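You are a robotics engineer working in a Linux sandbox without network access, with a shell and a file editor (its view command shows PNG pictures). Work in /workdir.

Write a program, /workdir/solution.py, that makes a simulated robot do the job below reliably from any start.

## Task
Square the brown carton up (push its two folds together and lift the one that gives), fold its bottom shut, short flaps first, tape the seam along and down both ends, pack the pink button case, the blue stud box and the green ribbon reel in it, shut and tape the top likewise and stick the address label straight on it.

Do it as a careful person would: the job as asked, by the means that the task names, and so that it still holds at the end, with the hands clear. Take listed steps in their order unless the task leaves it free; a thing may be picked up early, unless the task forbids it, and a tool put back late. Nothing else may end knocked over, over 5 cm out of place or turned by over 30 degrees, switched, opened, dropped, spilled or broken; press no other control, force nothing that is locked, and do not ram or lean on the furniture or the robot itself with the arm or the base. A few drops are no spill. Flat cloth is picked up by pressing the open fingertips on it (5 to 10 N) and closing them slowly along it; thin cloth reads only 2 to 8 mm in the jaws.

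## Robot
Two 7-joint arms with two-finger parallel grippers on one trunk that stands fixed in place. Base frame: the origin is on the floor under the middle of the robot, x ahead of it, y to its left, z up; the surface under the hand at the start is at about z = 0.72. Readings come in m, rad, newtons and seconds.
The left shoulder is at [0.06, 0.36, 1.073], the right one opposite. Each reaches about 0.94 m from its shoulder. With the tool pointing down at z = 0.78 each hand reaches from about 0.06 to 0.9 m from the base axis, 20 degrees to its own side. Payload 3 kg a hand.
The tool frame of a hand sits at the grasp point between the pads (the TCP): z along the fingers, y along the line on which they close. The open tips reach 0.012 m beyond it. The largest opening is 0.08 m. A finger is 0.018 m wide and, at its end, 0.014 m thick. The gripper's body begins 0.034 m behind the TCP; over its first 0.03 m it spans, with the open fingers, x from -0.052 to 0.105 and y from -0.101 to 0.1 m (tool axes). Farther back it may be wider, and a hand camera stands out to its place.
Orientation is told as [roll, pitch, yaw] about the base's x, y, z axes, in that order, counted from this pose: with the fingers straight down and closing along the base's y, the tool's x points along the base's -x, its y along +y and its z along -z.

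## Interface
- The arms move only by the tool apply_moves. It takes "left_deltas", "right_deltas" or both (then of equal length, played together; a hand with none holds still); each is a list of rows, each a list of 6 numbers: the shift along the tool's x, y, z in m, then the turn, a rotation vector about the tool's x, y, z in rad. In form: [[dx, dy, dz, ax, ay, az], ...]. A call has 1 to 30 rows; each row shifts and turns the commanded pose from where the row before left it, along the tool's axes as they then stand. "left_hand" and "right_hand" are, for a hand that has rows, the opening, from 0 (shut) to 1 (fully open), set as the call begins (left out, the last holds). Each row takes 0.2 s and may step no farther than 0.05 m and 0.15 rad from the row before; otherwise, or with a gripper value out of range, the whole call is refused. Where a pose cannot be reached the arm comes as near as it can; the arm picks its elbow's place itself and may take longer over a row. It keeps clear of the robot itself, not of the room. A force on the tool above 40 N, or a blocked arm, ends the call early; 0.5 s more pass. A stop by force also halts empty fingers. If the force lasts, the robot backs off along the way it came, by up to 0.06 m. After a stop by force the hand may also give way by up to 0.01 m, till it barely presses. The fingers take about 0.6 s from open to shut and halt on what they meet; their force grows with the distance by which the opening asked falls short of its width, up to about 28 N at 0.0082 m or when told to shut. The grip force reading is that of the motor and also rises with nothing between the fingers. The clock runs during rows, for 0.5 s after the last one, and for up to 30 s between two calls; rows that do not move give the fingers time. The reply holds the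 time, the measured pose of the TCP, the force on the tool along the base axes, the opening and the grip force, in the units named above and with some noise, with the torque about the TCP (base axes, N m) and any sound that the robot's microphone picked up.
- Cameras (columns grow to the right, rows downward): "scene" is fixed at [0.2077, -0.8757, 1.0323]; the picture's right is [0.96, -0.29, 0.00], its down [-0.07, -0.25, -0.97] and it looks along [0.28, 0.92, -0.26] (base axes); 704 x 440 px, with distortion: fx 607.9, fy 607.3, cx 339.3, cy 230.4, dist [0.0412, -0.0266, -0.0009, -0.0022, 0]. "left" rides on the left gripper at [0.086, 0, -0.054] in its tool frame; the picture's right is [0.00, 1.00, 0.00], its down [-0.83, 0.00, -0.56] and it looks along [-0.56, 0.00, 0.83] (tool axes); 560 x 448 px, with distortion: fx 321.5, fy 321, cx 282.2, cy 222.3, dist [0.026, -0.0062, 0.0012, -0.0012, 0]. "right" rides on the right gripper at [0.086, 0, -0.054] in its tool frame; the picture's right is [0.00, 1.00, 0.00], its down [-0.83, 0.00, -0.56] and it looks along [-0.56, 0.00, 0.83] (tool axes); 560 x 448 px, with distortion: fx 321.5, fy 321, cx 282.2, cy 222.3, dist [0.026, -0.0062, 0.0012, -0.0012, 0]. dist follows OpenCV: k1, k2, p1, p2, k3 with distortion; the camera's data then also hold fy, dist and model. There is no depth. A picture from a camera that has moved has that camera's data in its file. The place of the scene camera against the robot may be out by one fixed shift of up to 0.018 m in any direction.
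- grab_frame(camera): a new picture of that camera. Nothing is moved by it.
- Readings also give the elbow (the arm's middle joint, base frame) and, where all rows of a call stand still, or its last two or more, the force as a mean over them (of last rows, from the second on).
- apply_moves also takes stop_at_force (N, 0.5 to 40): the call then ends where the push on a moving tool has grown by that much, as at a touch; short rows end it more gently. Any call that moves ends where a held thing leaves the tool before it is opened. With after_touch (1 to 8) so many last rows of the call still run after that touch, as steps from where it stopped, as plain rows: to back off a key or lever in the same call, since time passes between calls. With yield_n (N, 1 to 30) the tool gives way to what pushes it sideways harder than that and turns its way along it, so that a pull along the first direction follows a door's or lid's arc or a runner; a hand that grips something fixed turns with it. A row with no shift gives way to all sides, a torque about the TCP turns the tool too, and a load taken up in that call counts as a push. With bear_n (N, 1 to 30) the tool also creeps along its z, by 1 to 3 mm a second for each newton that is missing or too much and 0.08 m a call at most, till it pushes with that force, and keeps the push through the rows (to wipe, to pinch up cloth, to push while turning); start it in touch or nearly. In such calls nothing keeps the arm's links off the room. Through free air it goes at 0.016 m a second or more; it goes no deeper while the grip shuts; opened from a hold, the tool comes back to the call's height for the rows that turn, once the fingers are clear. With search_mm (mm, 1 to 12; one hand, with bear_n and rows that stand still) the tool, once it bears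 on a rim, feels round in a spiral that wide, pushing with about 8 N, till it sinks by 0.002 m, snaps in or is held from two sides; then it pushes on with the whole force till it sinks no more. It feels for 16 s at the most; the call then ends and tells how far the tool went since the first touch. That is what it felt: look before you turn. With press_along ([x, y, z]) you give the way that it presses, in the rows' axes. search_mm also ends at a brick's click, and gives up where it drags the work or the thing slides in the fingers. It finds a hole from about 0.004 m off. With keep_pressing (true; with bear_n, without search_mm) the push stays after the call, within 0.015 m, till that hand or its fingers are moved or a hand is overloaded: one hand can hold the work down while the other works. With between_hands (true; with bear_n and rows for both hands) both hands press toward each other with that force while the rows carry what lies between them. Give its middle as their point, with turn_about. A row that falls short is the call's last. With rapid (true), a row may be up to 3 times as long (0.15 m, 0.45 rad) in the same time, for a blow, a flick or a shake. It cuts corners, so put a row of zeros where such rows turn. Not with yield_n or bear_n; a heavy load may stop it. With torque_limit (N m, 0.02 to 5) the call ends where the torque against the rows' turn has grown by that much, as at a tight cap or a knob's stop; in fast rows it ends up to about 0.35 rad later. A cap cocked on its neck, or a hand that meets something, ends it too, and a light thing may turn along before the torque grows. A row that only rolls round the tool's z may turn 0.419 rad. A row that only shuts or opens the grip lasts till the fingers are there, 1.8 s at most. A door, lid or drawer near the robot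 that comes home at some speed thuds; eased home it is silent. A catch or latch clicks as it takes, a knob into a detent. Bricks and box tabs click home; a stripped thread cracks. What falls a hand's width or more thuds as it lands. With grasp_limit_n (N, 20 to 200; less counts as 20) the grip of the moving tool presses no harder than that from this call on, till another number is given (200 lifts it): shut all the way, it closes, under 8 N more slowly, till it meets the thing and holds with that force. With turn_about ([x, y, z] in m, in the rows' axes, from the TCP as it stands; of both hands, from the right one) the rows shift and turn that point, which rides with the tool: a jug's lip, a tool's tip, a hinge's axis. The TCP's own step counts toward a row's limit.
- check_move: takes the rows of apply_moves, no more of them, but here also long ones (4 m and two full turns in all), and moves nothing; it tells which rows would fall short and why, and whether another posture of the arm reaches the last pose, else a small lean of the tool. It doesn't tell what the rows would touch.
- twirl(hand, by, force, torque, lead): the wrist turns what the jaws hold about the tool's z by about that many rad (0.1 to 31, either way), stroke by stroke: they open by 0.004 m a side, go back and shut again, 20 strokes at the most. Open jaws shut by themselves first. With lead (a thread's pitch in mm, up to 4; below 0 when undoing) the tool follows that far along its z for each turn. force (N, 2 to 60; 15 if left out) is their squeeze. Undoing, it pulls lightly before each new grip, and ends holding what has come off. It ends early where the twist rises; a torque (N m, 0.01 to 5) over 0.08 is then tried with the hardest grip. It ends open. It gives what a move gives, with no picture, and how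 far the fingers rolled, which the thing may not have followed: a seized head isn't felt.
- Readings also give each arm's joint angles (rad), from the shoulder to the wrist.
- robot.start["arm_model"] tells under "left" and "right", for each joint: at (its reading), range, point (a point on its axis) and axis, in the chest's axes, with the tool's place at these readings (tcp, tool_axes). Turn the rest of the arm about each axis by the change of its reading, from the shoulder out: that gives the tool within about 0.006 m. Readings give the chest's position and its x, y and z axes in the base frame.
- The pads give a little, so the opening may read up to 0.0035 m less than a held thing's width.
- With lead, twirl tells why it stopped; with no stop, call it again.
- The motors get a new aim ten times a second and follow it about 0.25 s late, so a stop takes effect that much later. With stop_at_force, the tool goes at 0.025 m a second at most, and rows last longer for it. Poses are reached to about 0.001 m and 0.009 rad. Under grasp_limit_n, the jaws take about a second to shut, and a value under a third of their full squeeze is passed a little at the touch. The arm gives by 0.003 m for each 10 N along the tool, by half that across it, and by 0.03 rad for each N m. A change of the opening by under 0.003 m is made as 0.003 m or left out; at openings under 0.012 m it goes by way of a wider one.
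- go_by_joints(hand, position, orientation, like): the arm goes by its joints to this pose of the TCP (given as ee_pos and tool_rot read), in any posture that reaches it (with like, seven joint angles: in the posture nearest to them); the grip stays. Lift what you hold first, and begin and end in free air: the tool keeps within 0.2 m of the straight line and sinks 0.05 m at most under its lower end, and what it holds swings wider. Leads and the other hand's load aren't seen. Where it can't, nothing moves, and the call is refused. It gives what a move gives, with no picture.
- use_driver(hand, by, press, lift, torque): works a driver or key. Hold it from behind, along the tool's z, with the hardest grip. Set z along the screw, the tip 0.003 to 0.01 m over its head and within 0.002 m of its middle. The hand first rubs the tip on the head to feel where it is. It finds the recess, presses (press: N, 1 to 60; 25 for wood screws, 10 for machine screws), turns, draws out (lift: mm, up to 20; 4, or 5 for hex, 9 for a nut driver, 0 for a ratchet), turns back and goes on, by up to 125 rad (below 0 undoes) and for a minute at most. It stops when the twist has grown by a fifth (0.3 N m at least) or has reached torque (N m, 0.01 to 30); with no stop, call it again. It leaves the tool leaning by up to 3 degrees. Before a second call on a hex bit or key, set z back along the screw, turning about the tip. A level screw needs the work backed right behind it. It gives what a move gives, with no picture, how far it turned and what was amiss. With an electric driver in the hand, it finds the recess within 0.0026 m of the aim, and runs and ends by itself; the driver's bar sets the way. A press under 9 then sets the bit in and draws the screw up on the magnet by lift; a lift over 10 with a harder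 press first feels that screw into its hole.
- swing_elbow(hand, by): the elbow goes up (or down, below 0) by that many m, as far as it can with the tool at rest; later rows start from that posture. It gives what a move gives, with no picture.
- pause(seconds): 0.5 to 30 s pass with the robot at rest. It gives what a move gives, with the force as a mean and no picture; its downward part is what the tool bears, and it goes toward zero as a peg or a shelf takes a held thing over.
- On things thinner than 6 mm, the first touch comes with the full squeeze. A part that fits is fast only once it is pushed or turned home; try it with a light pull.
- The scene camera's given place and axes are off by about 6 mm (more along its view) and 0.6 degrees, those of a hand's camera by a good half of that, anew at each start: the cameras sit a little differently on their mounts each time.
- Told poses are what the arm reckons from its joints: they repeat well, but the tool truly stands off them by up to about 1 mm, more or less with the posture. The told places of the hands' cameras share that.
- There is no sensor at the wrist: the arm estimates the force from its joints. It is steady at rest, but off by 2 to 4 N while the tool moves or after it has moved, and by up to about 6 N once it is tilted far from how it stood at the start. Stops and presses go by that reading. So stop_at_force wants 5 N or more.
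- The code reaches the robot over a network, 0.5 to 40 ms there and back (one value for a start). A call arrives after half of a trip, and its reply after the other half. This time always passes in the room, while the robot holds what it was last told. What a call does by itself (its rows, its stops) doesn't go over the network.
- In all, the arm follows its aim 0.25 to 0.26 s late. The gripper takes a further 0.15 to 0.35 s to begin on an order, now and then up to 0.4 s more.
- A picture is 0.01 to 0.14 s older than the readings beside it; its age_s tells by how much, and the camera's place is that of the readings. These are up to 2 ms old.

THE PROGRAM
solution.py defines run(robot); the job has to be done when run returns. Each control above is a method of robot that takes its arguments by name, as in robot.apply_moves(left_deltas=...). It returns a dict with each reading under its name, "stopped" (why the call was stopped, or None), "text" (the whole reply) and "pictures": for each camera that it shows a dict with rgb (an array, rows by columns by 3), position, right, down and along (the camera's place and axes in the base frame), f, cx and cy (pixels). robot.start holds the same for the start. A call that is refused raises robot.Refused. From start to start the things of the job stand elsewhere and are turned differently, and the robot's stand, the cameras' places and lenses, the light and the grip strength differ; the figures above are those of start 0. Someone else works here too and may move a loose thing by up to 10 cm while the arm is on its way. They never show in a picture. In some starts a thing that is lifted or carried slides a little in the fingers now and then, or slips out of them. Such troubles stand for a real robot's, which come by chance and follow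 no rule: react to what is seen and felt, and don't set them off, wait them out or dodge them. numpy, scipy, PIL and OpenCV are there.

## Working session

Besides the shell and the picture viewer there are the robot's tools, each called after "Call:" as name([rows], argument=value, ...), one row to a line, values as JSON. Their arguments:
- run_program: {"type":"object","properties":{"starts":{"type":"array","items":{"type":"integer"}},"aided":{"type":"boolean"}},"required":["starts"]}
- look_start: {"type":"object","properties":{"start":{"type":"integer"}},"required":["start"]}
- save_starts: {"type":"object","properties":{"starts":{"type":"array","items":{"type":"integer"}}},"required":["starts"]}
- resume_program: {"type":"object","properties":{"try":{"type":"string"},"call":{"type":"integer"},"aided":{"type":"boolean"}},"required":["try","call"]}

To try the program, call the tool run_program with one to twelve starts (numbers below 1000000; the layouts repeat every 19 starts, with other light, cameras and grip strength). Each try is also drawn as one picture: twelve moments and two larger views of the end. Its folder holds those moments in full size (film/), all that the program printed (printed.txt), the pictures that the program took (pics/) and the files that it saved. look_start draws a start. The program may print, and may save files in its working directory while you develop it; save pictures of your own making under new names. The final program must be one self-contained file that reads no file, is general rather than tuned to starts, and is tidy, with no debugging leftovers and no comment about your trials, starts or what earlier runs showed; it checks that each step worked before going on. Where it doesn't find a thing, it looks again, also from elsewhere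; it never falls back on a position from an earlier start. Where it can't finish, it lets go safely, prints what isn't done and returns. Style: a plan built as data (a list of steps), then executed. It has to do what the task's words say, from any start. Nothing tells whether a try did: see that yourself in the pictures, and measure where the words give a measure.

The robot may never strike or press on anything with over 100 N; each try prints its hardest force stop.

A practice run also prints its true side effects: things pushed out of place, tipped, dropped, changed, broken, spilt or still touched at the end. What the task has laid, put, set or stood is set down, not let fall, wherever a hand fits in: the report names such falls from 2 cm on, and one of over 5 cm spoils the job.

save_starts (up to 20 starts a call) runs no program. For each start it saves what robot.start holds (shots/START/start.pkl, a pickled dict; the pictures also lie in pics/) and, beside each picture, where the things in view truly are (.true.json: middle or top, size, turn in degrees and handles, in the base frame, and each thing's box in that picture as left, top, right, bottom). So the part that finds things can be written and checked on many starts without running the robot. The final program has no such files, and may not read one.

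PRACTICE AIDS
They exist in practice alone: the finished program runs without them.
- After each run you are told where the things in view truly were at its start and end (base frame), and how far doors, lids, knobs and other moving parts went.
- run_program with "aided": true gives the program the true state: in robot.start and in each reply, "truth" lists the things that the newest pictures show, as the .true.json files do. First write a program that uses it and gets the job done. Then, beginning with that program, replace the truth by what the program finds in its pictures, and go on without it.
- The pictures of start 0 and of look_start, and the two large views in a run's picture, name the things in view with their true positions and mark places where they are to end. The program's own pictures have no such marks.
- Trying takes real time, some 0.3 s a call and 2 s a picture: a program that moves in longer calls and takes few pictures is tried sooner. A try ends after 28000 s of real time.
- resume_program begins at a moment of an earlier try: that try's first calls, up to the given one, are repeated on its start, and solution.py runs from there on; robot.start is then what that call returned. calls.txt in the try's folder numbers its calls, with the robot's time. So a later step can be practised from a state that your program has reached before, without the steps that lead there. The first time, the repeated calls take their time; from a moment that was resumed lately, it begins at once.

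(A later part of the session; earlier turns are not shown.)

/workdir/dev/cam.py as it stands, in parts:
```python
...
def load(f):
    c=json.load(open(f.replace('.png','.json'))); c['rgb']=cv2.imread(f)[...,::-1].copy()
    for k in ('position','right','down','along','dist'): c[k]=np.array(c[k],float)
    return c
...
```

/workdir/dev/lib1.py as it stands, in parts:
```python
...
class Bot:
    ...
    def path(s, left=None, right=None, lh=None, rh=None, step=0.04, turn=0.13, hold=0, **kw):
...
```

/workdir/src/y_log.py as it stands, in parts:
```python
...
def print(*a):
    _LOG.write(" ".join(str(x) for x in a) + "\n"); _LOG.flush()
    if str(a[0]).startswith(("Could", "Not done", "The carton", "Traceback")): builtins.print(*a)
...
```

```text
truly, at the start (base frame, m): brown carton middle [0.516, -0.107, 0.722], turned -86.0 degrees; pink button case middle [0.417, 0.127, 0.735], turned 147.0 degrees; brown carton inside top [0.474, -0.109, 0.793], turned -86.0 degrees; blue stud box middle [0.518, 0.065, 0.736], turned 108.0 degrees; green ribbon reel middle [0.697, -0.033, 0.734], turned -74.0 degrees; address label middle [0.669, 0.108, 0.795], turned -86.0 degrees; leaflet middle [0.844, -0.202, 0.853], turned -90.0 degrees; brown carton back top flap middle [0.609, -0.241, 0.731], turned to 0.0 degrees (shut 90.0, open 0.0); brown carton right top flap middle [0.607, -0.276, 0.724], turned to -0.0 degrees (shut 90.0, open 0.0); label feeder middle [0.695, 0.11, 0.757], turned -86.0 degrees; brown carton back wall middle [0.525, -0.246, 0.731], turned to 178.0 degrees (shut 90.0, open 0.0); brown carton right wall middle [0.527, -0.282, 0.724], turned to 2.0 degrees (shut 90.0, open 0.0); brown carton front top flap middle [0.6, -0.102, 0.722], turned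 to 0.0 degrees (shut 90.0, open 0.0); brown carton left wall middle [0.514, -0.072, 0.728], turned to 2.0 degrees (shut 90.0, open 0.0); brown carton left top flap middle [0.594, -0.067, 0.728], turned to 0.0 degrees (shut 90.0, open 0.0); red tape gun middle [0.549, -0.463, 0.749], turned 8.0 degrees
truly, at the end (base frame, m): brown carton middle [0.549, -0.214, 0.77], turned -122.0 degrees; address label middle [0.468, -0.163, 0.82], turned 148.0 degrees; brown carton right top flap middle [0.45, -0.236, 0.814], turned to 89.9 degrees (shut 90.0, open 0.0); brown carton right wall middle [0.431, -0.267, 0.77], turned to 89.4 degrees (shut 90.0, open 0.0); brown carton front top flap middle [0.519, -0.195, 0.818], turned to 90.3 degrees (shut 90.0, open 0.0); red tape gun middle [0.549, -0.465, 0.749], turned 9.0 degrees; brown carton back top flap middle [0.458, -0.158, 0.818], turned to 90.2 degrees (shut 90.0, open 0.0)
truly, parts that move: brown carton back top flap turns from 90 (shut) to 0 (open) degrees: 0 at the start, -102.4 to 90.3 on the way, 90.2 at the end; brown carton right top flap turns from 90 (shut) to 0 (open) degrees: -0 at the start, -0 to 139.4 on the way, 89.9 at the end; brown carton back wall turns from 90 (shut) to 0 (open) degrees: 178 at the start, 45.7 to 178 on the way, 90.6 at the end; brown carton right wall turns from 90 (shut) to 0 (open) degrees: 2 at the start, 2 to 134.3 on the way, 89.4 at the end; brown carton front top flap turns from 90 (shut) to 0 (open) degrees: 0 at the start, -101.7 to 90.3 on the way, 90.3 at the end; brown carton left wall turns from 90 (shut) to 0 (open) degrees: 2 at the start, 2 to 134.3 on the way, 89.4 at the end; brown carton left top flap turns from 90 (shut) to 0 (open) degrees: 0 at the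 start, 0 to 142 on the way, 89.9 at the end; brown carton back bottom flap turns from 90 (shut) to 0 (open) degrees: 0 at the start, 0 to 90.8 on the way, 90 at the end
The carton is packed, taped and labelled.

start 122: the program ran to its end; ended at 1359 s after 699 calls; force stops 0; side effects: none; picture: runs/120_start122/film.png
truly, at the start (base frame, m): brown carton middle [0.363, -0.041, 0.722], turned -88.0 degrees; pink button case middle [0.306, 0.15, 0.735], turned 86.0 degrees; brown carton inside top [0.321, -0.043, 0.793], turned -88.0 degrees; blue stud box middle [0.434, 0.137, 0.736], turned -11.0 degrees; green ribbon reel middle [0.577, -0.101, 0.734], turned -7.0 degrees; address label middle [0.553, 0.197, 0.795], turned -106.0 degrees; label feeder middle [0.578, 0.19, 0.757], turned -106.0 degrees; brown carton back top flap middle [0.452, -0.178, 0.731], turned to 0.0 degrees (shut 90.0, open 0.0); brown carton front top flap middle [0.447, -0.038, 0.722], turned to 0.0 degrees (shut 90.0, open 0.0); brown carton back wall middle [0.368, -0.181, 0.731], turned to 178.0 degrees (shut 90.0, open 0.0); brown carton left top flap middle [0.441, -0.003, 0.728], turned to 0.0 degrees (shut 90.0, open 0.0); leaflet middle [0.743, -0.11, 0.853], turned -90.0 degrees; brown carton left wall middle [0.362, -0.006, 0.728], turned to 2.0 degrees (shut 90.0, open 0.0); brown carton back bottom flap middle [0.284, -0.184, 0.731], turned to 0.0 degrees (shut 90.0, open 0.0); brown carton front bottom flap middle [0.279, -0.044, 0.722], turned to 0.0 degrees (shut 90.0, open 0.0); red tape gun middle [0.467, -0.401, 0.749], turned 3.0 degrees
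truly, at the end (base frame, m): brown carton middle [0.48, -0.128, 0.77], turned -111.0 degrees; address label middle [0.389, -0.094, 0.82], turned 160.0 degrees; red tape gun middle [0.468, -0.402, 0.749], turned 3.0 degrees; blue thread cone middle [0.502, -0.56, 0.774], turned -90.0 degrees; red thread cone middle [0.582, -0.518, 0.774], turned -90.0 degrees; brown carton right top flap middle [0.386, -0.17, 0.814], turned to 89.9 degrees (shut 90.0, open 0.0); rubber pad middle [0.412, -0.522, 0.724], turned -90.0 degrees; brown carton right wall middle [0.374, -0.203, 0.77], turned to 89.1 degrees (shut 90.0, open 0.0); yellow thread cone middle [0.582, -0.603, 0.774], turned -90.0 degrees
truly, parts that move: brown carton back top flap turns from 90 (shut) to 0 (open) degrees: 0 at the start, -102.6 to 90.3 on the way, 90.2 at the end; brown carton front top flap turns from 90 (shut) to 0 (open) degrees: 0 at the start, -102.2 to 90.3 on the way, 90.3 at the end; brown carton back wall turns from 90 (shut) to 0 (open) degrees: 178 at the start, 45.6 to 178 on the way, 90.9 at the end; brown carton left top flap turns from 90 (shut) to 0 (open) degrees: 0 at the start, 0 to 142.1 on the way, 89.9 at the end; brown carton left wall turns from 90 (shut) to 0 (open) degrees: 2 at the start, 2 to 134.4 on the way, 89.1 at the end; brown carton back bottom flap turns from 90 (shut) to 0 (open) degrees: 0 at the start, 0 to 90.7 on the way, 90 at the end; brown carton front bottom flap turns from 90 (shut) to 0 (open) degrees: 0 at the start, 0 to 90.6 on the way, 90 at the end; brown carton left bottom flap turns from 90 (shut) to 0 (open) degrees: 0 at the start, 0 to 161.1 on the way, 89.7 at the end
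Could not pack the green ribbon reel: stopped in row 8 (left hand): the held thing left the tool; the commanded pose is now the measured one
The carton is packed, taped and labelled.

start 123: the program ran to its end; ended at 1186 s after 615 calls; force stops 0; side effects: none; picture: runs/120_start123/film.png
truly, at the start (base frame, m): brown carton middle [0.486, -0.144, 0.722], turned -63.0 degrees; pink button case middle [0.441, 0.038, 0.735], turned 51.0 degrees; brown carton inside top [0.448, -0.163, 0.793], turned -63.0 degrees; blue stud box middle [0.583, 0.06, 0.736], turned 79.0 degrees; green ribbon reel middle [0.469, 0.142, 0.734], turned -72.0 degrees; address label middle [0.703, 0.105, 0.795], turned -90.0 degrees; brown carton back wall middle [0.549, -0.269, 0.731], turned to 178.0 degrees (shut 90.0, open 0.0); brown carton back top flap middle [0.624, -0.231, 0.731], turned to 0.0 degrees (shut 90.0, open 0.0); brown carton back bottom flap middle [0.474, -0.307, 0.731], turned to 0.0 degrees (shut 90.0, open 0.0); label feeder middle [0.729, 0.104, 0.757], turned -90.0 degrees; leaflet middle [0.828, -0.256, 0.853], turned -94.0 degrees; brown carton front top flap middle [0.561, -0.106, 0.722], turned to 0.0 degrees (shut 90.0, open 0.0); brown carton left wall middle [0.47, -0.113, 0.728], turned to 2.0 degrees (shut 90.0, open 0.0); brown carton left top flap middle [0.541, -0.077, 0.728], turned to 0.0 degrees (shut 90.0, open 0.0); brown carton front bottom flap middle [0.411, -0.182, 0.722], turned to 0.0 degrees (shut 90.0, open 0.0); brown carton left bottom flap middle [0.399, -0.149, 0.728], turned to 0.0 degrees (shut 90.0, open 0.0)
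truly, at the end (base frame, m): brown carton middle [0.552, -0.225, 0.77], turned -123.0 degrees; address label middle [0.47, -0.173, 0.82], turned 148.0 degrees; brown carton right top flap middle [0.452, -0.246, 0.814], turned to 89.9 degrees (shut 90.0, open 0.0); brown carton right wall middle [0.433, -0.277, 0.77], turned to 89.0 degrees (shut 90.0, open 0.0); brown carton front top flap middle [0.522, -0.205, 0.818], turned to 90.3 degrees (shut 90.0, open 0.0); red tape gun middle [0.535, -0.491, 0.749], turned 10.0 degrees; brown carton back top flap middle [0.46, -0.168, 0.818], turned to 90.2 degrees (shut 90.0, open 0.0)
truly, parts that move: brown carton back wall turns from 90 (shut) to 0 (open) degrees: 178 at the start, 46 to 178 on the way, 91 at the end; brown carton back top flap turns from 90 (shut) to 0 (open) degrees: 0 at the start, -102.6 to 90.3 on the way, 90.2 at the end; brown carton back bottom flap turns from 90 (shut) to 0 (open) degrees: 0 at the start, 0 to 90.6 on the way, 90 at the end; brown carton front top flap turns from 90 (shut) to 0 (open) degrees: 0 at the start, -102.7 to 90.3 on the way, 90.3 at the end; brown carton left wall turns from 90 (shut) to 0 (open) degrees: 2 at the start, 2 to 134 on the way, 89 at the end; brown carton left top flap turns from 90 (shut) to 0 (open) degrees: 0 at the start, 0 to 142 on the way, 89.9 at the end; brown carton front bottom flap turns from 90 (shut) to 0 (open) degrees: 0 at the start, 0 to 90.6 on the way, 90 at the end; brown carton left bottom flap turns from 90 (shut) to 0 (open) degrees: 0 at the start, 0 to 160.4 on the way, 89.7 at the end
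The carton is packed, taped and labelled.

start 124: the program ran to its end; ended at 1161 s after 605 calls; force stops 0; side effects: none; picture: runs/120_start124/film.png
truly, at the start (base frame, m): brown carton middle [0.42, -0.192, 0.722], turned -89.0 degrees; pink button case middle [0.397, 0.026, 0.735], turned 123.0 degrees; brown carton inside top [0.378, -0.193, 0.793], turned -89.0 degrees; blue stud box middle [0.521, 0.008, 0.736], turned 87.0 degrees; green ribbon reel middle [0.607, -0.193, 0.734], turned -64.0 degrees; address label middle [0.632, -0.01, 0.795], turned -94.0 degrees; brown carton back top flap middle [0.506, -0.33, 0.731], turned to 0.0 degrees (shut 90.0, open 0.0); brown carton back wall middle [0.423, -0.332, 0.731], turned to 178.0 degrees (shut 90.0, open 0.0); brown carton front top flap middle [0.504, -0.19, 0.722], turned to 0.0 degrees (shut 90.0, open 0.0); brown carton back bottom flap middle [0.339, -0.333, 0.731], turned to 0.0 degrees (shut 90.0, open 0.0); brown carton left top flap middle [0.499, -0.155, 0.728], turned to 0.0 degrees (shut 90.0, open 0.0); red tape gun middle [0.5, -0.569, 0.749], turned 6.0 degrees; brown carton left wall middle [0.419, -0.157, 0.728], turned to 2.0 degrees (shut 90.0, open 0.0); leaflet middle [0.793, -0.31, 0.853], turned -90.0 degrees; brown carton front bottom flap middle [0.336, -0.194, 0.722], turned to 0.0 degrees (shut 90.0, open 0.0); label feeder middle [0.658, -0.011, 0.757], turned -94.0 degrees
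truly, at the end (base frame, m): brown carton middle [0.494, -0.291, 0.77], turned -119.0 degrees; pink button case middle [0.457, -0.21, 0.742], turned -117.0 degrees; blue stud box middle [0.406, -0.304, 0.743], turned 60.0 degrees; green ribbon reel middle [0.433, -0.257, 0.772], turned -139.0 degrees; address label middle [0.632, -0.01, 0.795], turned -94.0 degrees; brown carton front top flap middle [0.471, -0.278, 0.842], turned to 48.0 degrees (shut 90.0, open 0.0); brown carton right top flap middle [0.396, -0.32, 0.816], turned to 87.1 degrees (shut 90.0, open 0.0); brown carton back top flap middle [0.39, -0.236, 0.842], turned to 46.9 degrees (shut 90.0, open 0.0); brown carton right wall middle [0.38, -0.351, 0.77], turned to 89.2 degrees (shut 90.0, open 0.0); brown carton left top flap middle [0.465, -0.195, 0.816], turned to 87.2 degrees (shut 90.0, open 0.0); brown carton back wall middle [0.367, -0.224, 0.77], turned to 90.8 degrees (shut 90.0, open 0.0); brown carton right bottom flap middle [0.396, -0.319, 0.726], turned to 89.8 degrees (shut 90.0, open 0.0)
truly, parts that move: brown carton back top flap turns from 90 (shut) to 0 (open) degrees: 0 at the start, -102 to 89 on the way, 46.9 at the end; brown carton back wall turns from 90 (shut) to 0 (open) degrees: 178 at the start, 45.4 to 178 on the way, 90.8 at the end; brown carton front top flap turns from 90 (shut) to 0 (open) degrees: 0 at the start, -102.3 to 90.1 on the way, 48 at the end; brown carton back bottom flap turns from 90 (shut) to 0 (open) degrees: 0 at the start, 0 to 90.7 on the way, 90 at the end; brown carton left top flap turns from 90 (shut) to 0 (open) degrees: 0 at the start, 0 to 142 on the way, 87.2 at the end; brown carton left wall turns from 90 (shut) to 0 (open)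 degrees: 2 at the start, 2 to 134.6 on the way, 89.2 at the end; brown carton front bottom flap turns from 90 (shut) to 0 (open) degrees: 0 at the start, 0 to 90.6 on the way, 90.1 at the end; brown carton left bottom flap turns from 90 (shut) to 0 (open) degrees: 0 at the start, 0 to 158.9 on the way, 89.8 at the end
Could not pack the blue stud box: stopped in row 5 (left hand): the held thing left the tool; the commanded pose is now the measured one
Could not tape the top: stopped (right hand): the held thing left the tool; the commanded pose is now the measured one
Could not take the tape gun: there is no room for the hands
Could not take the tape gun: there is no room for the hands
Could not take the tape gun: there is no room for the hands
Could not take the tape gun: there is no room for the hands
Not done: take the tape gun; tape the top; put the tape gun back; check the top tape; peel the label off; lay the label on the carton; press the label down

start 125: the program ran to its end; ended at 1245 s after 637 calls; force stops 0; side effects: none; picture: runs/120_start125/film.png
truly, at the start (base frame, m): brown carton middle [0.488, -0.144, 0.722], turned -88.0 degrees; pink button case middle [0.484, 0.016, 0.735], turned 172.0 degrees; brown carton inside top [0.446, -0.145, 0.793], turned -88.0 degrees; blue stud box middle [0.47, 0.094, 0.736], turned 172.0 degrees; green ribbon reel middle [0.654, -0.007, 0.734], turned 152.0 degrees; address label middle [0.697, 0.121, 0.795], turned -91.0 degrees; label feeder middle [0.723, 0.12, 0.757], turned -91.0 degrees; brown carton back top flap middle [0.576, -0.281, 0.731], turned to 0.0 degrees (shut 90.0, open 0.0); brown carton back wall middle [0.492, -0.284, 0.731], turned to 178.0 degrees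 (shut 90.0, open 0.0); brown carton front top flap middle [0.572, -0.141, 0.722], turned to 0.0 degrees (shut 90.0, open 0.0); brown carton left top flap middle [0.567, -0.106, 0.728], turned to 0.0 degrees (shut 90.0, open 0.0); brown carton back bottom flap middle [0.408, -0.286, 0.731], turned to 0.0 degrees (shut 90.0, open 0.0); brown carton left wall middle [0.487, -0.109, 0.728], turned to 2.0 degrees (shut 90.0, open 0.0); brown carton front bottom flap middle [0.404, -0.146, 0.722], turned to 0.0 degrees (shut 90.0, open 0.0); red tape gun middle [0.555, -0.477, 0.749], turned 9.0 degrees; leaflet middle [0.843, -0.21, 0.853], turned -90.0 degrees
truly, at the end (base frame, m): brown carton middle [0.554, -0.204, 0.77], turned -121.0 degrees; address label middle [0.47, -0.155, 0.82], turned 149.0 degrees; brown carton right top flap middle [0.455, -0.229, 0.814], turned to 89.9 degrees (shut 90.0, open 0.0); brown carton right wall middle [0.437, -0.26, 0.77], turned to 89.3 degrees (shut 90.0, open 0.0); brown carton front top flap middle [0.524, -0.186, 0.818], turned to 90.3 degrees (shut 90.0, open 0.0); red tape gun middle [0.555, -0.477, 0.749], turned 10.0 degrees; brown carton back top flap middle [0.461, -0.15, 0.818], turned to 90.1 degrees (shut 90.0, open 0.0)
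truly, parts that move: brown carton back top flap turns from 90 (shut) to 0 (open) degrees: 0 at the start, -101.5 to 90.3 on the way, 90.1 at the end; brown carton back wall turns from 90 (shut) to 0 (open) degrees: 178 at the start, 46.4 to 178 on the way, 90.7 at the end; brown carton front top flap turns from 90 (shut) to 0 (open) degrees: 0 at the start, -102.1 to 90.4 on the way, 90.3 at the end; brown carton left top flap turns from 90 (shut) to 0 (open) degrees: 0 at the start, 0 to 142 on the way, 89.9 at the end; brown carton back bottom flap turns from 90 (shut) to 0 (open) degrees: 0 at the start, 0 to 90.7 on the way, 90 at the end; brown carton left wall turns from 90 (shut) to 0 (open) degrees: 2 at the start, 2 to 133.6 on the way, 89.3 at the end; brown carton front bottom flap turns from 90 (shut) to 0 (open) degrees: 0 at the start, 0 to 90.7 on the way, 90 at the end; brown carton left bottom flap turns from 90 (shut) to 0 (open) degrees: 0 at the start, 0 to 160.6 on the way, 89.7 at the end
The carton is packed, taped and labelled.
```

```bash
cd /workdir/runs; cp ../solution.py ../bak/solution_120.py; ls 120_start114/film; python3 - <<'E'
import glob,cv2,numpy as np,os
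ims=[]
for s in range(114,126):
    F=[f for f in sorted(glob.glob('120_start%d/pics/*.png'%s)) if not os.path.basename(f).startswith('000')]
    row=[]
    for f in F[-2:]:
        im=cv2.imread(f)[40:380,70:490]; im=cv2.resize(im,None,fx=0.72,fy=0.72,interpolation=cv2.INTER_AREA); cv2.putText(im,str(s),(4,16),0,0.6,(0,255,255),2); row.append(im)
    ims.append(np.hstack(row))
cv2.imwrite('/tmp/m.png',np.vstack([np.hstack(ims[k:k+3]) for k in range(0,12,3)]))
E
```

```text
00_0s.png
01_34s.png
02_95s.png
03_152s.png
04_218s.png
05_311s.png
06_432s.png
07_600s.png
08_779s.png
09_961s.png
10_1130s.png
11_1296s.png
```

View /tmp/m.png

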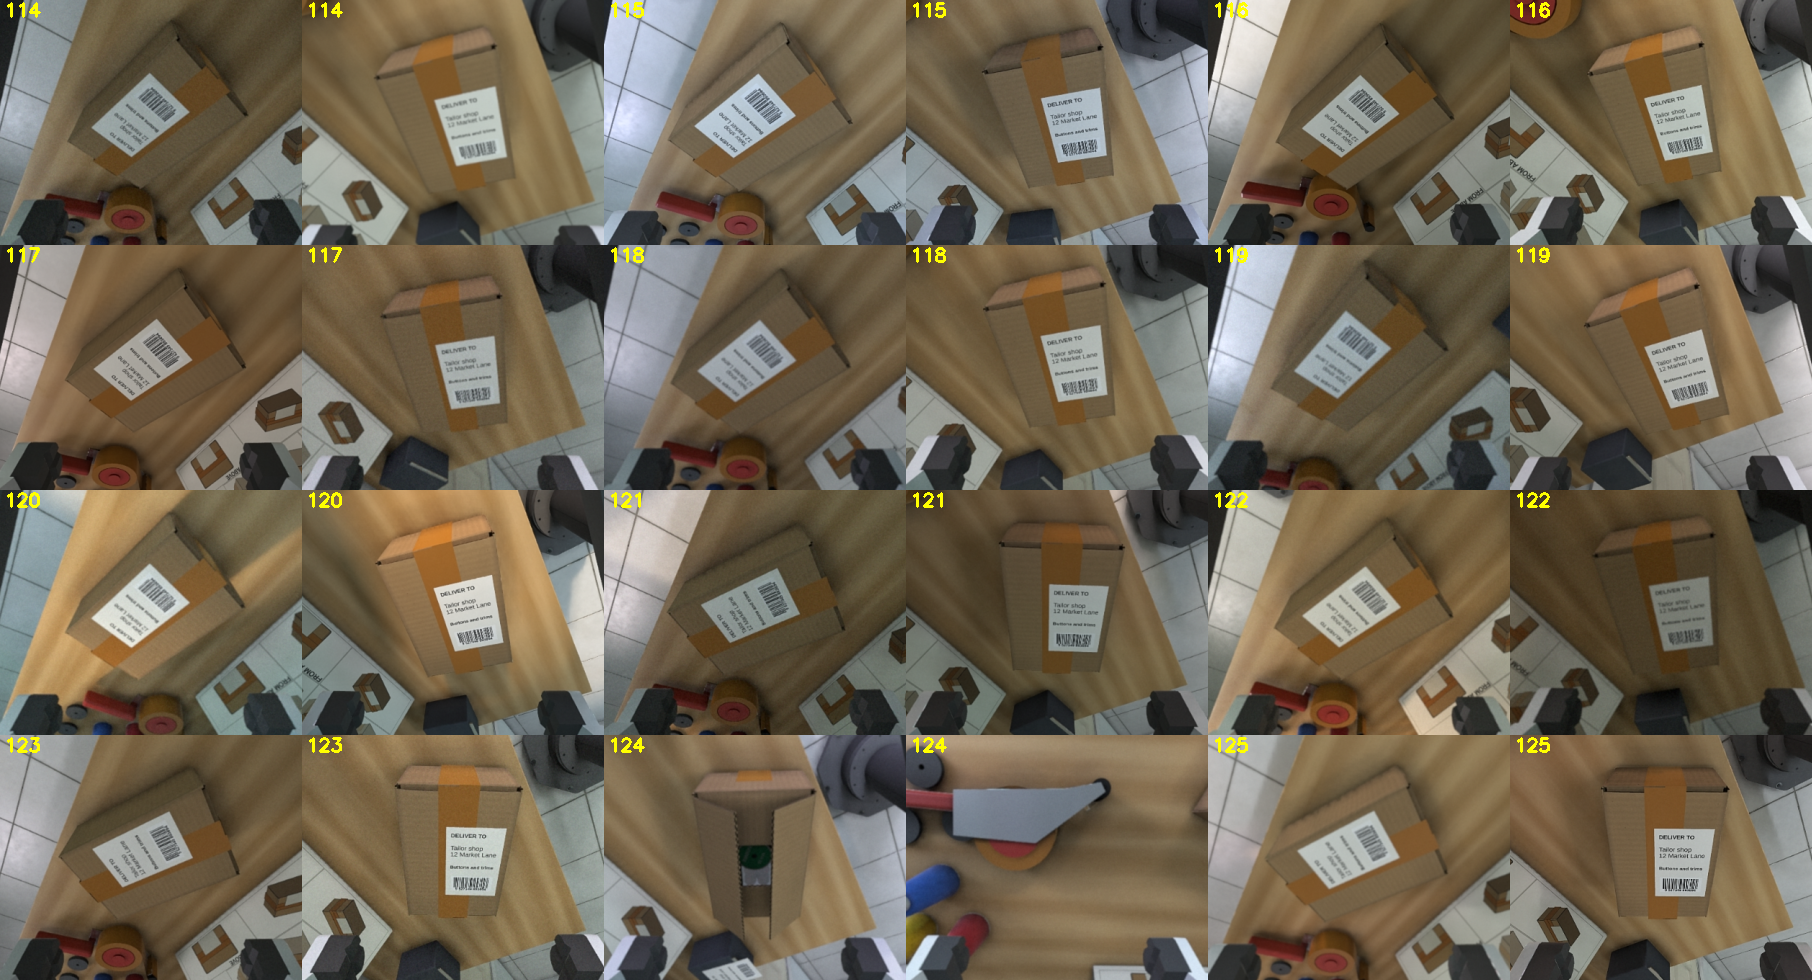

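View /workdir/runs/120_start124/film.png

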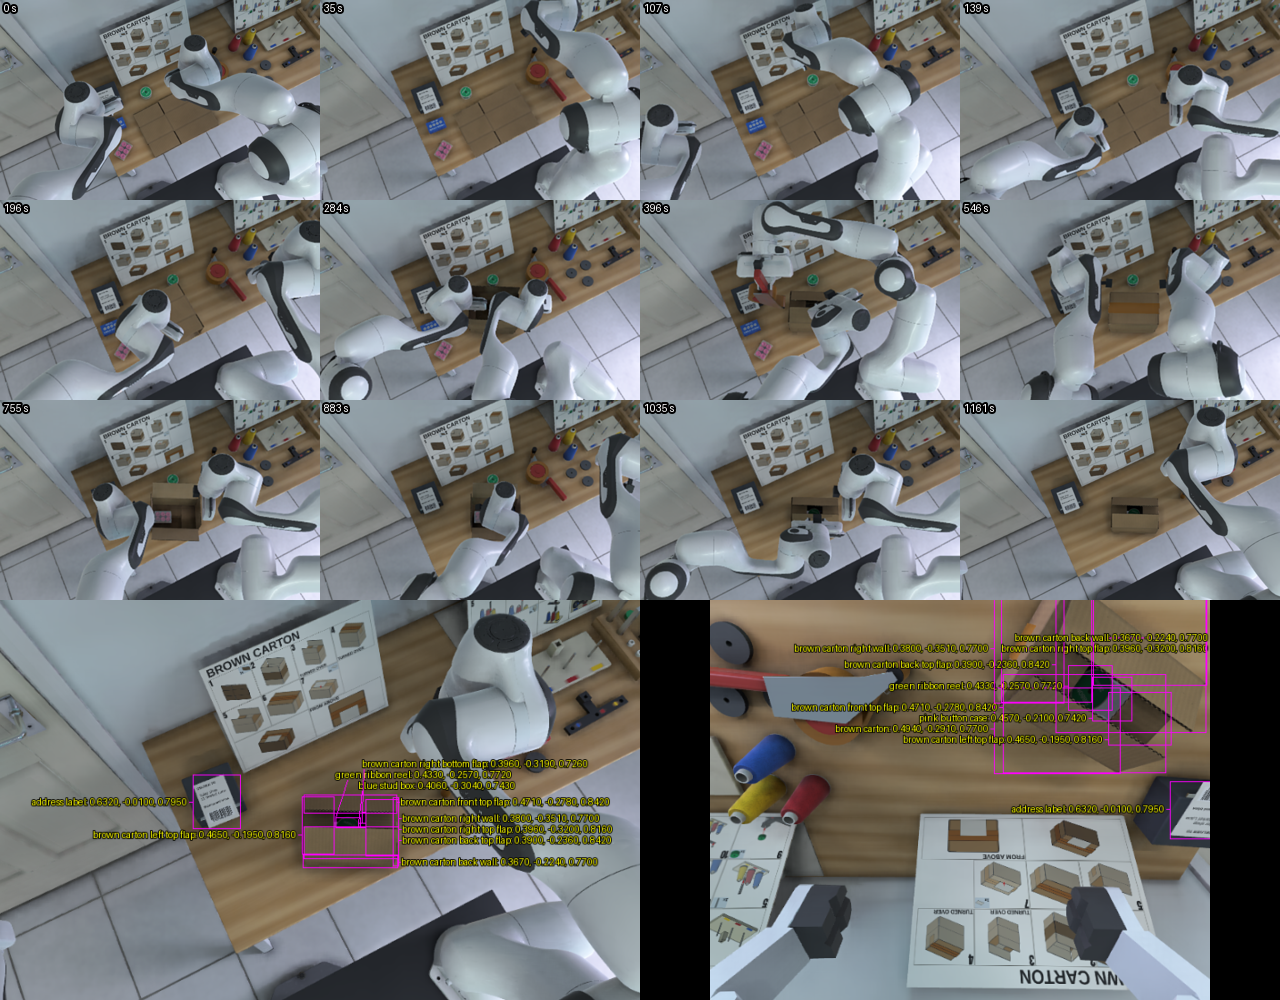

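```bash
cd /workdir/runs; cat > /tmp/chk.py <<'E'
import glob,cv2,numpy as np,os,json
def pics(s): return [f for f in sorted(glob.glob('/workdir/runs/120_start%d/pics/*.png'%s)) if not os.path.basename(f).startswith('000')]
def tile(f,s,k=0.62):
    im=cv2.resize(cv2.imread(f)[50:390,90:470],None,fx=k,fy=k,interpolation=cv2.INTER_AREA); im=cv2.convertScaleAbs(im,alpha=1.25); cv2.putText(im,'%d %s'%(s,os.path.basename(f)[:5]),(4,14),0,0.5,(0,255,255),1); return im
rows=[]
for s in (114,115,116,117,118,119,120,121,122,123,125):
    F=pics(s); inside=None; ends=[]
    for k,f in enumerate(F):
        c=json.load(open(f[:-3]+'json'))
        pair=k+1<len(F) and 'left' in f and 'right' in F[k+1] and int(os.path.basename(F[k+1])[:3])==int(os.path.basename(f)[:3])+1
        if pair and c['along'][2]>-0.8: ends.append(k)
        if pair and k>len(F)//2:
            h=cv2.cvtColor(cv2.imread(f)[130:330,180:380],cv2.COLOR_BGR2HSV); ok=(h[...,1]>70)&(h[...,2]>25)
            if ((abs(h[...,0].astype(int)-75)<15)&ok).sum()>300 and ((abs(h[...,0].astype(int)-110)<10)&ok).sum()>150: inside=k
    ks=[ends[0],ends[0]+1,inside,inside+1,ends[-1],ends[-1]+1]
    rows.append(np.hstack([tile(F[k],s) for k in ks]))
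cv2.imwrite('/tmp/m1.png',np.vstack(rows[:6])); cv2.imwrite('/tmp/m2.png',np.vstack(rows[6:]))
E
python3 /tmp/chk.py; cd /workdir; cmp solution.py runs/120_start114/solution.py && echo same; grep -nE "open\(|pickle|truth|import os|aided" solution.py; awk 'length>140' solution.py | wc -l
```

```text
same
0
```

View /tmp/m1.png

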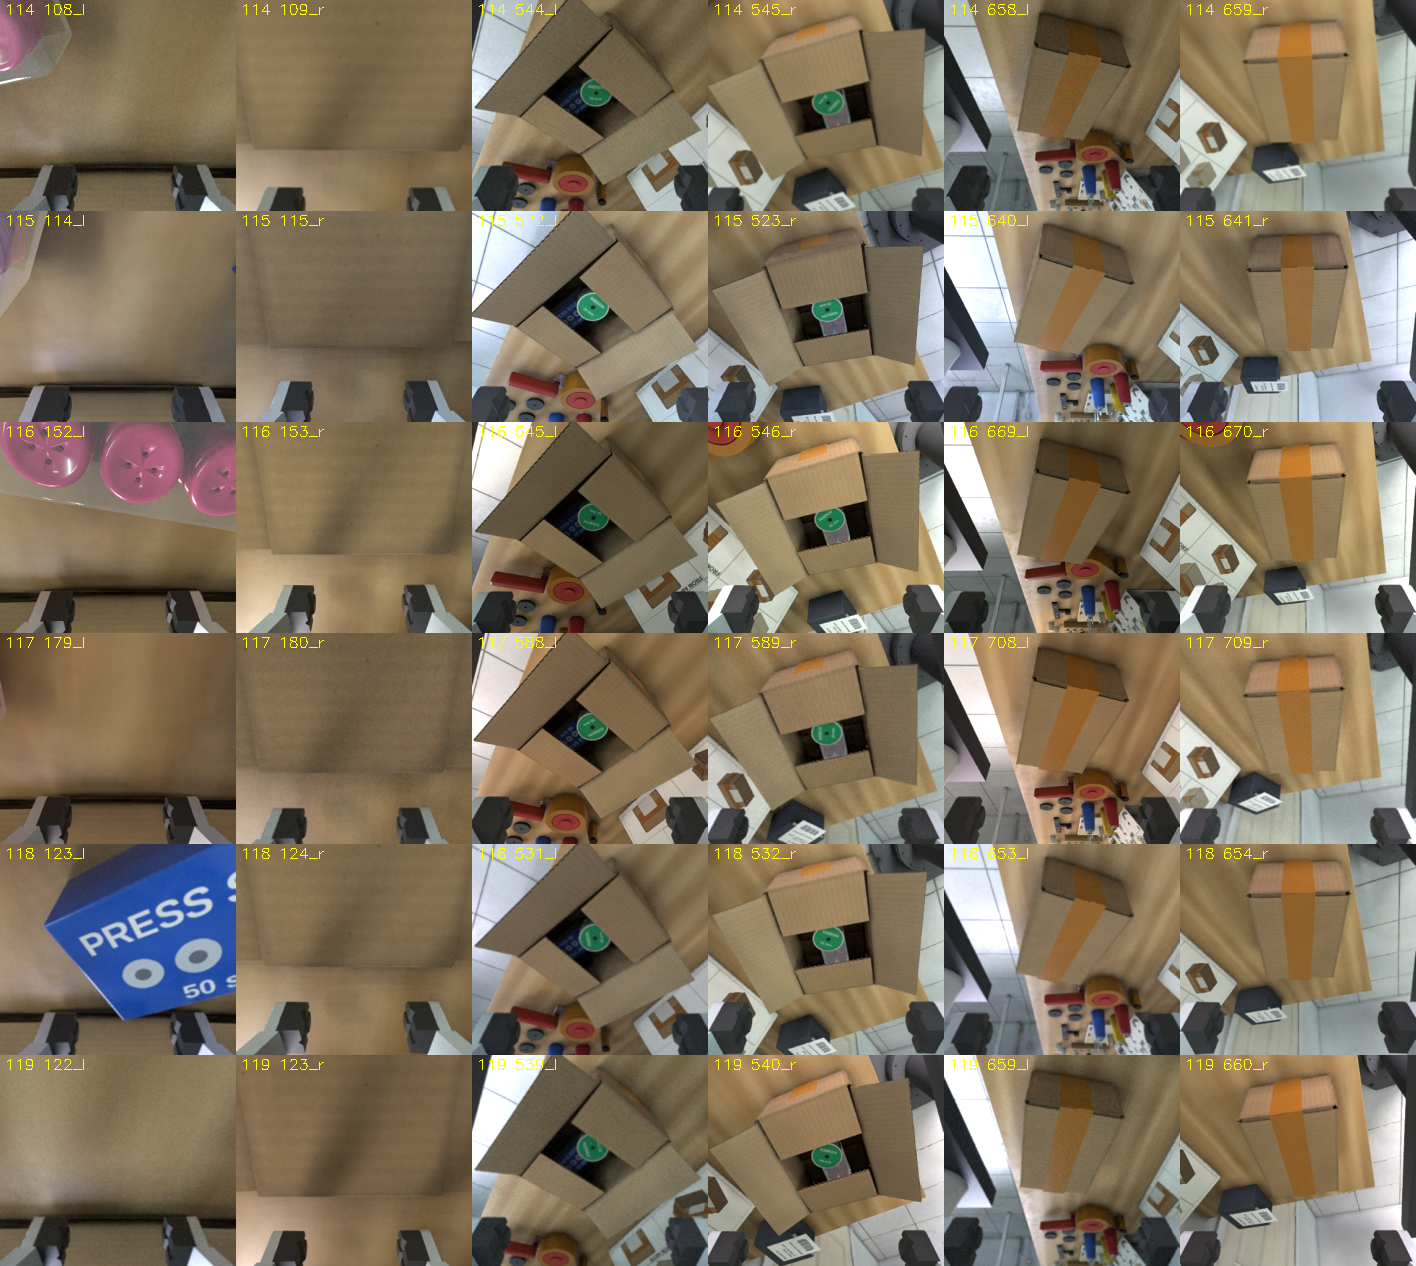

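View /tmp/m2.png

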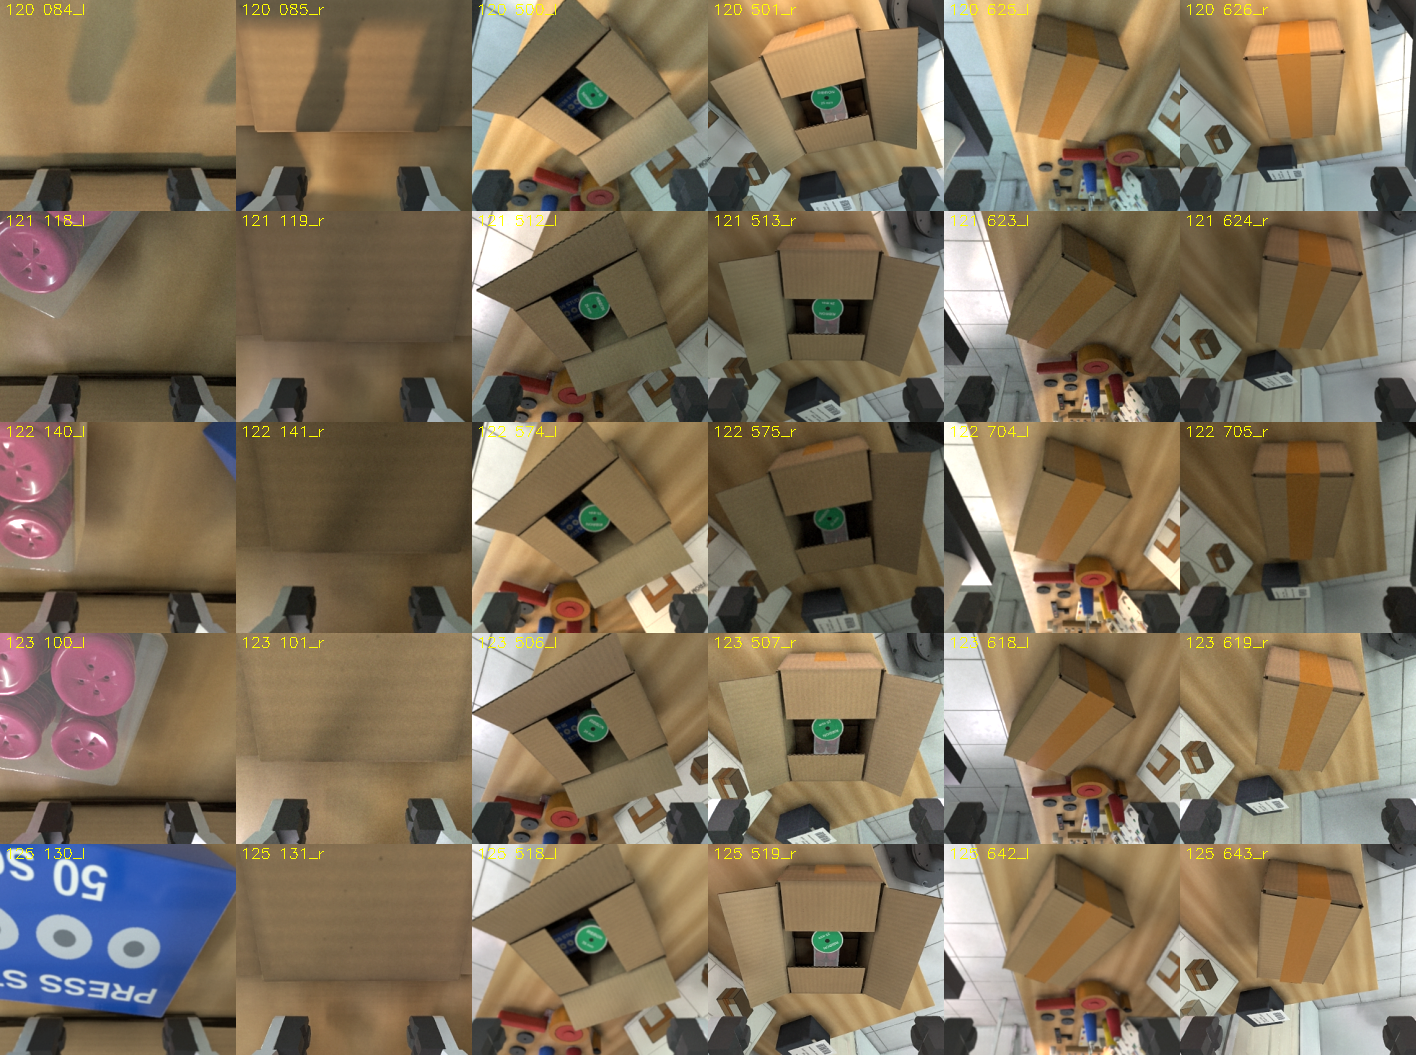

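```bash
cd /workdir && cmp solution.py bak/solution_120.py && echo "identical to the version run" && python3 -c "import ast;ast.parse(open('solution.py').read());print('parses')" && wc -l solution.py && grep -nE "open\(|pickle|np\.load|imread|truth|imwrite|np\.save" solution.py | head
```

```text
identical to the version run
parses
2370 solution.py
```

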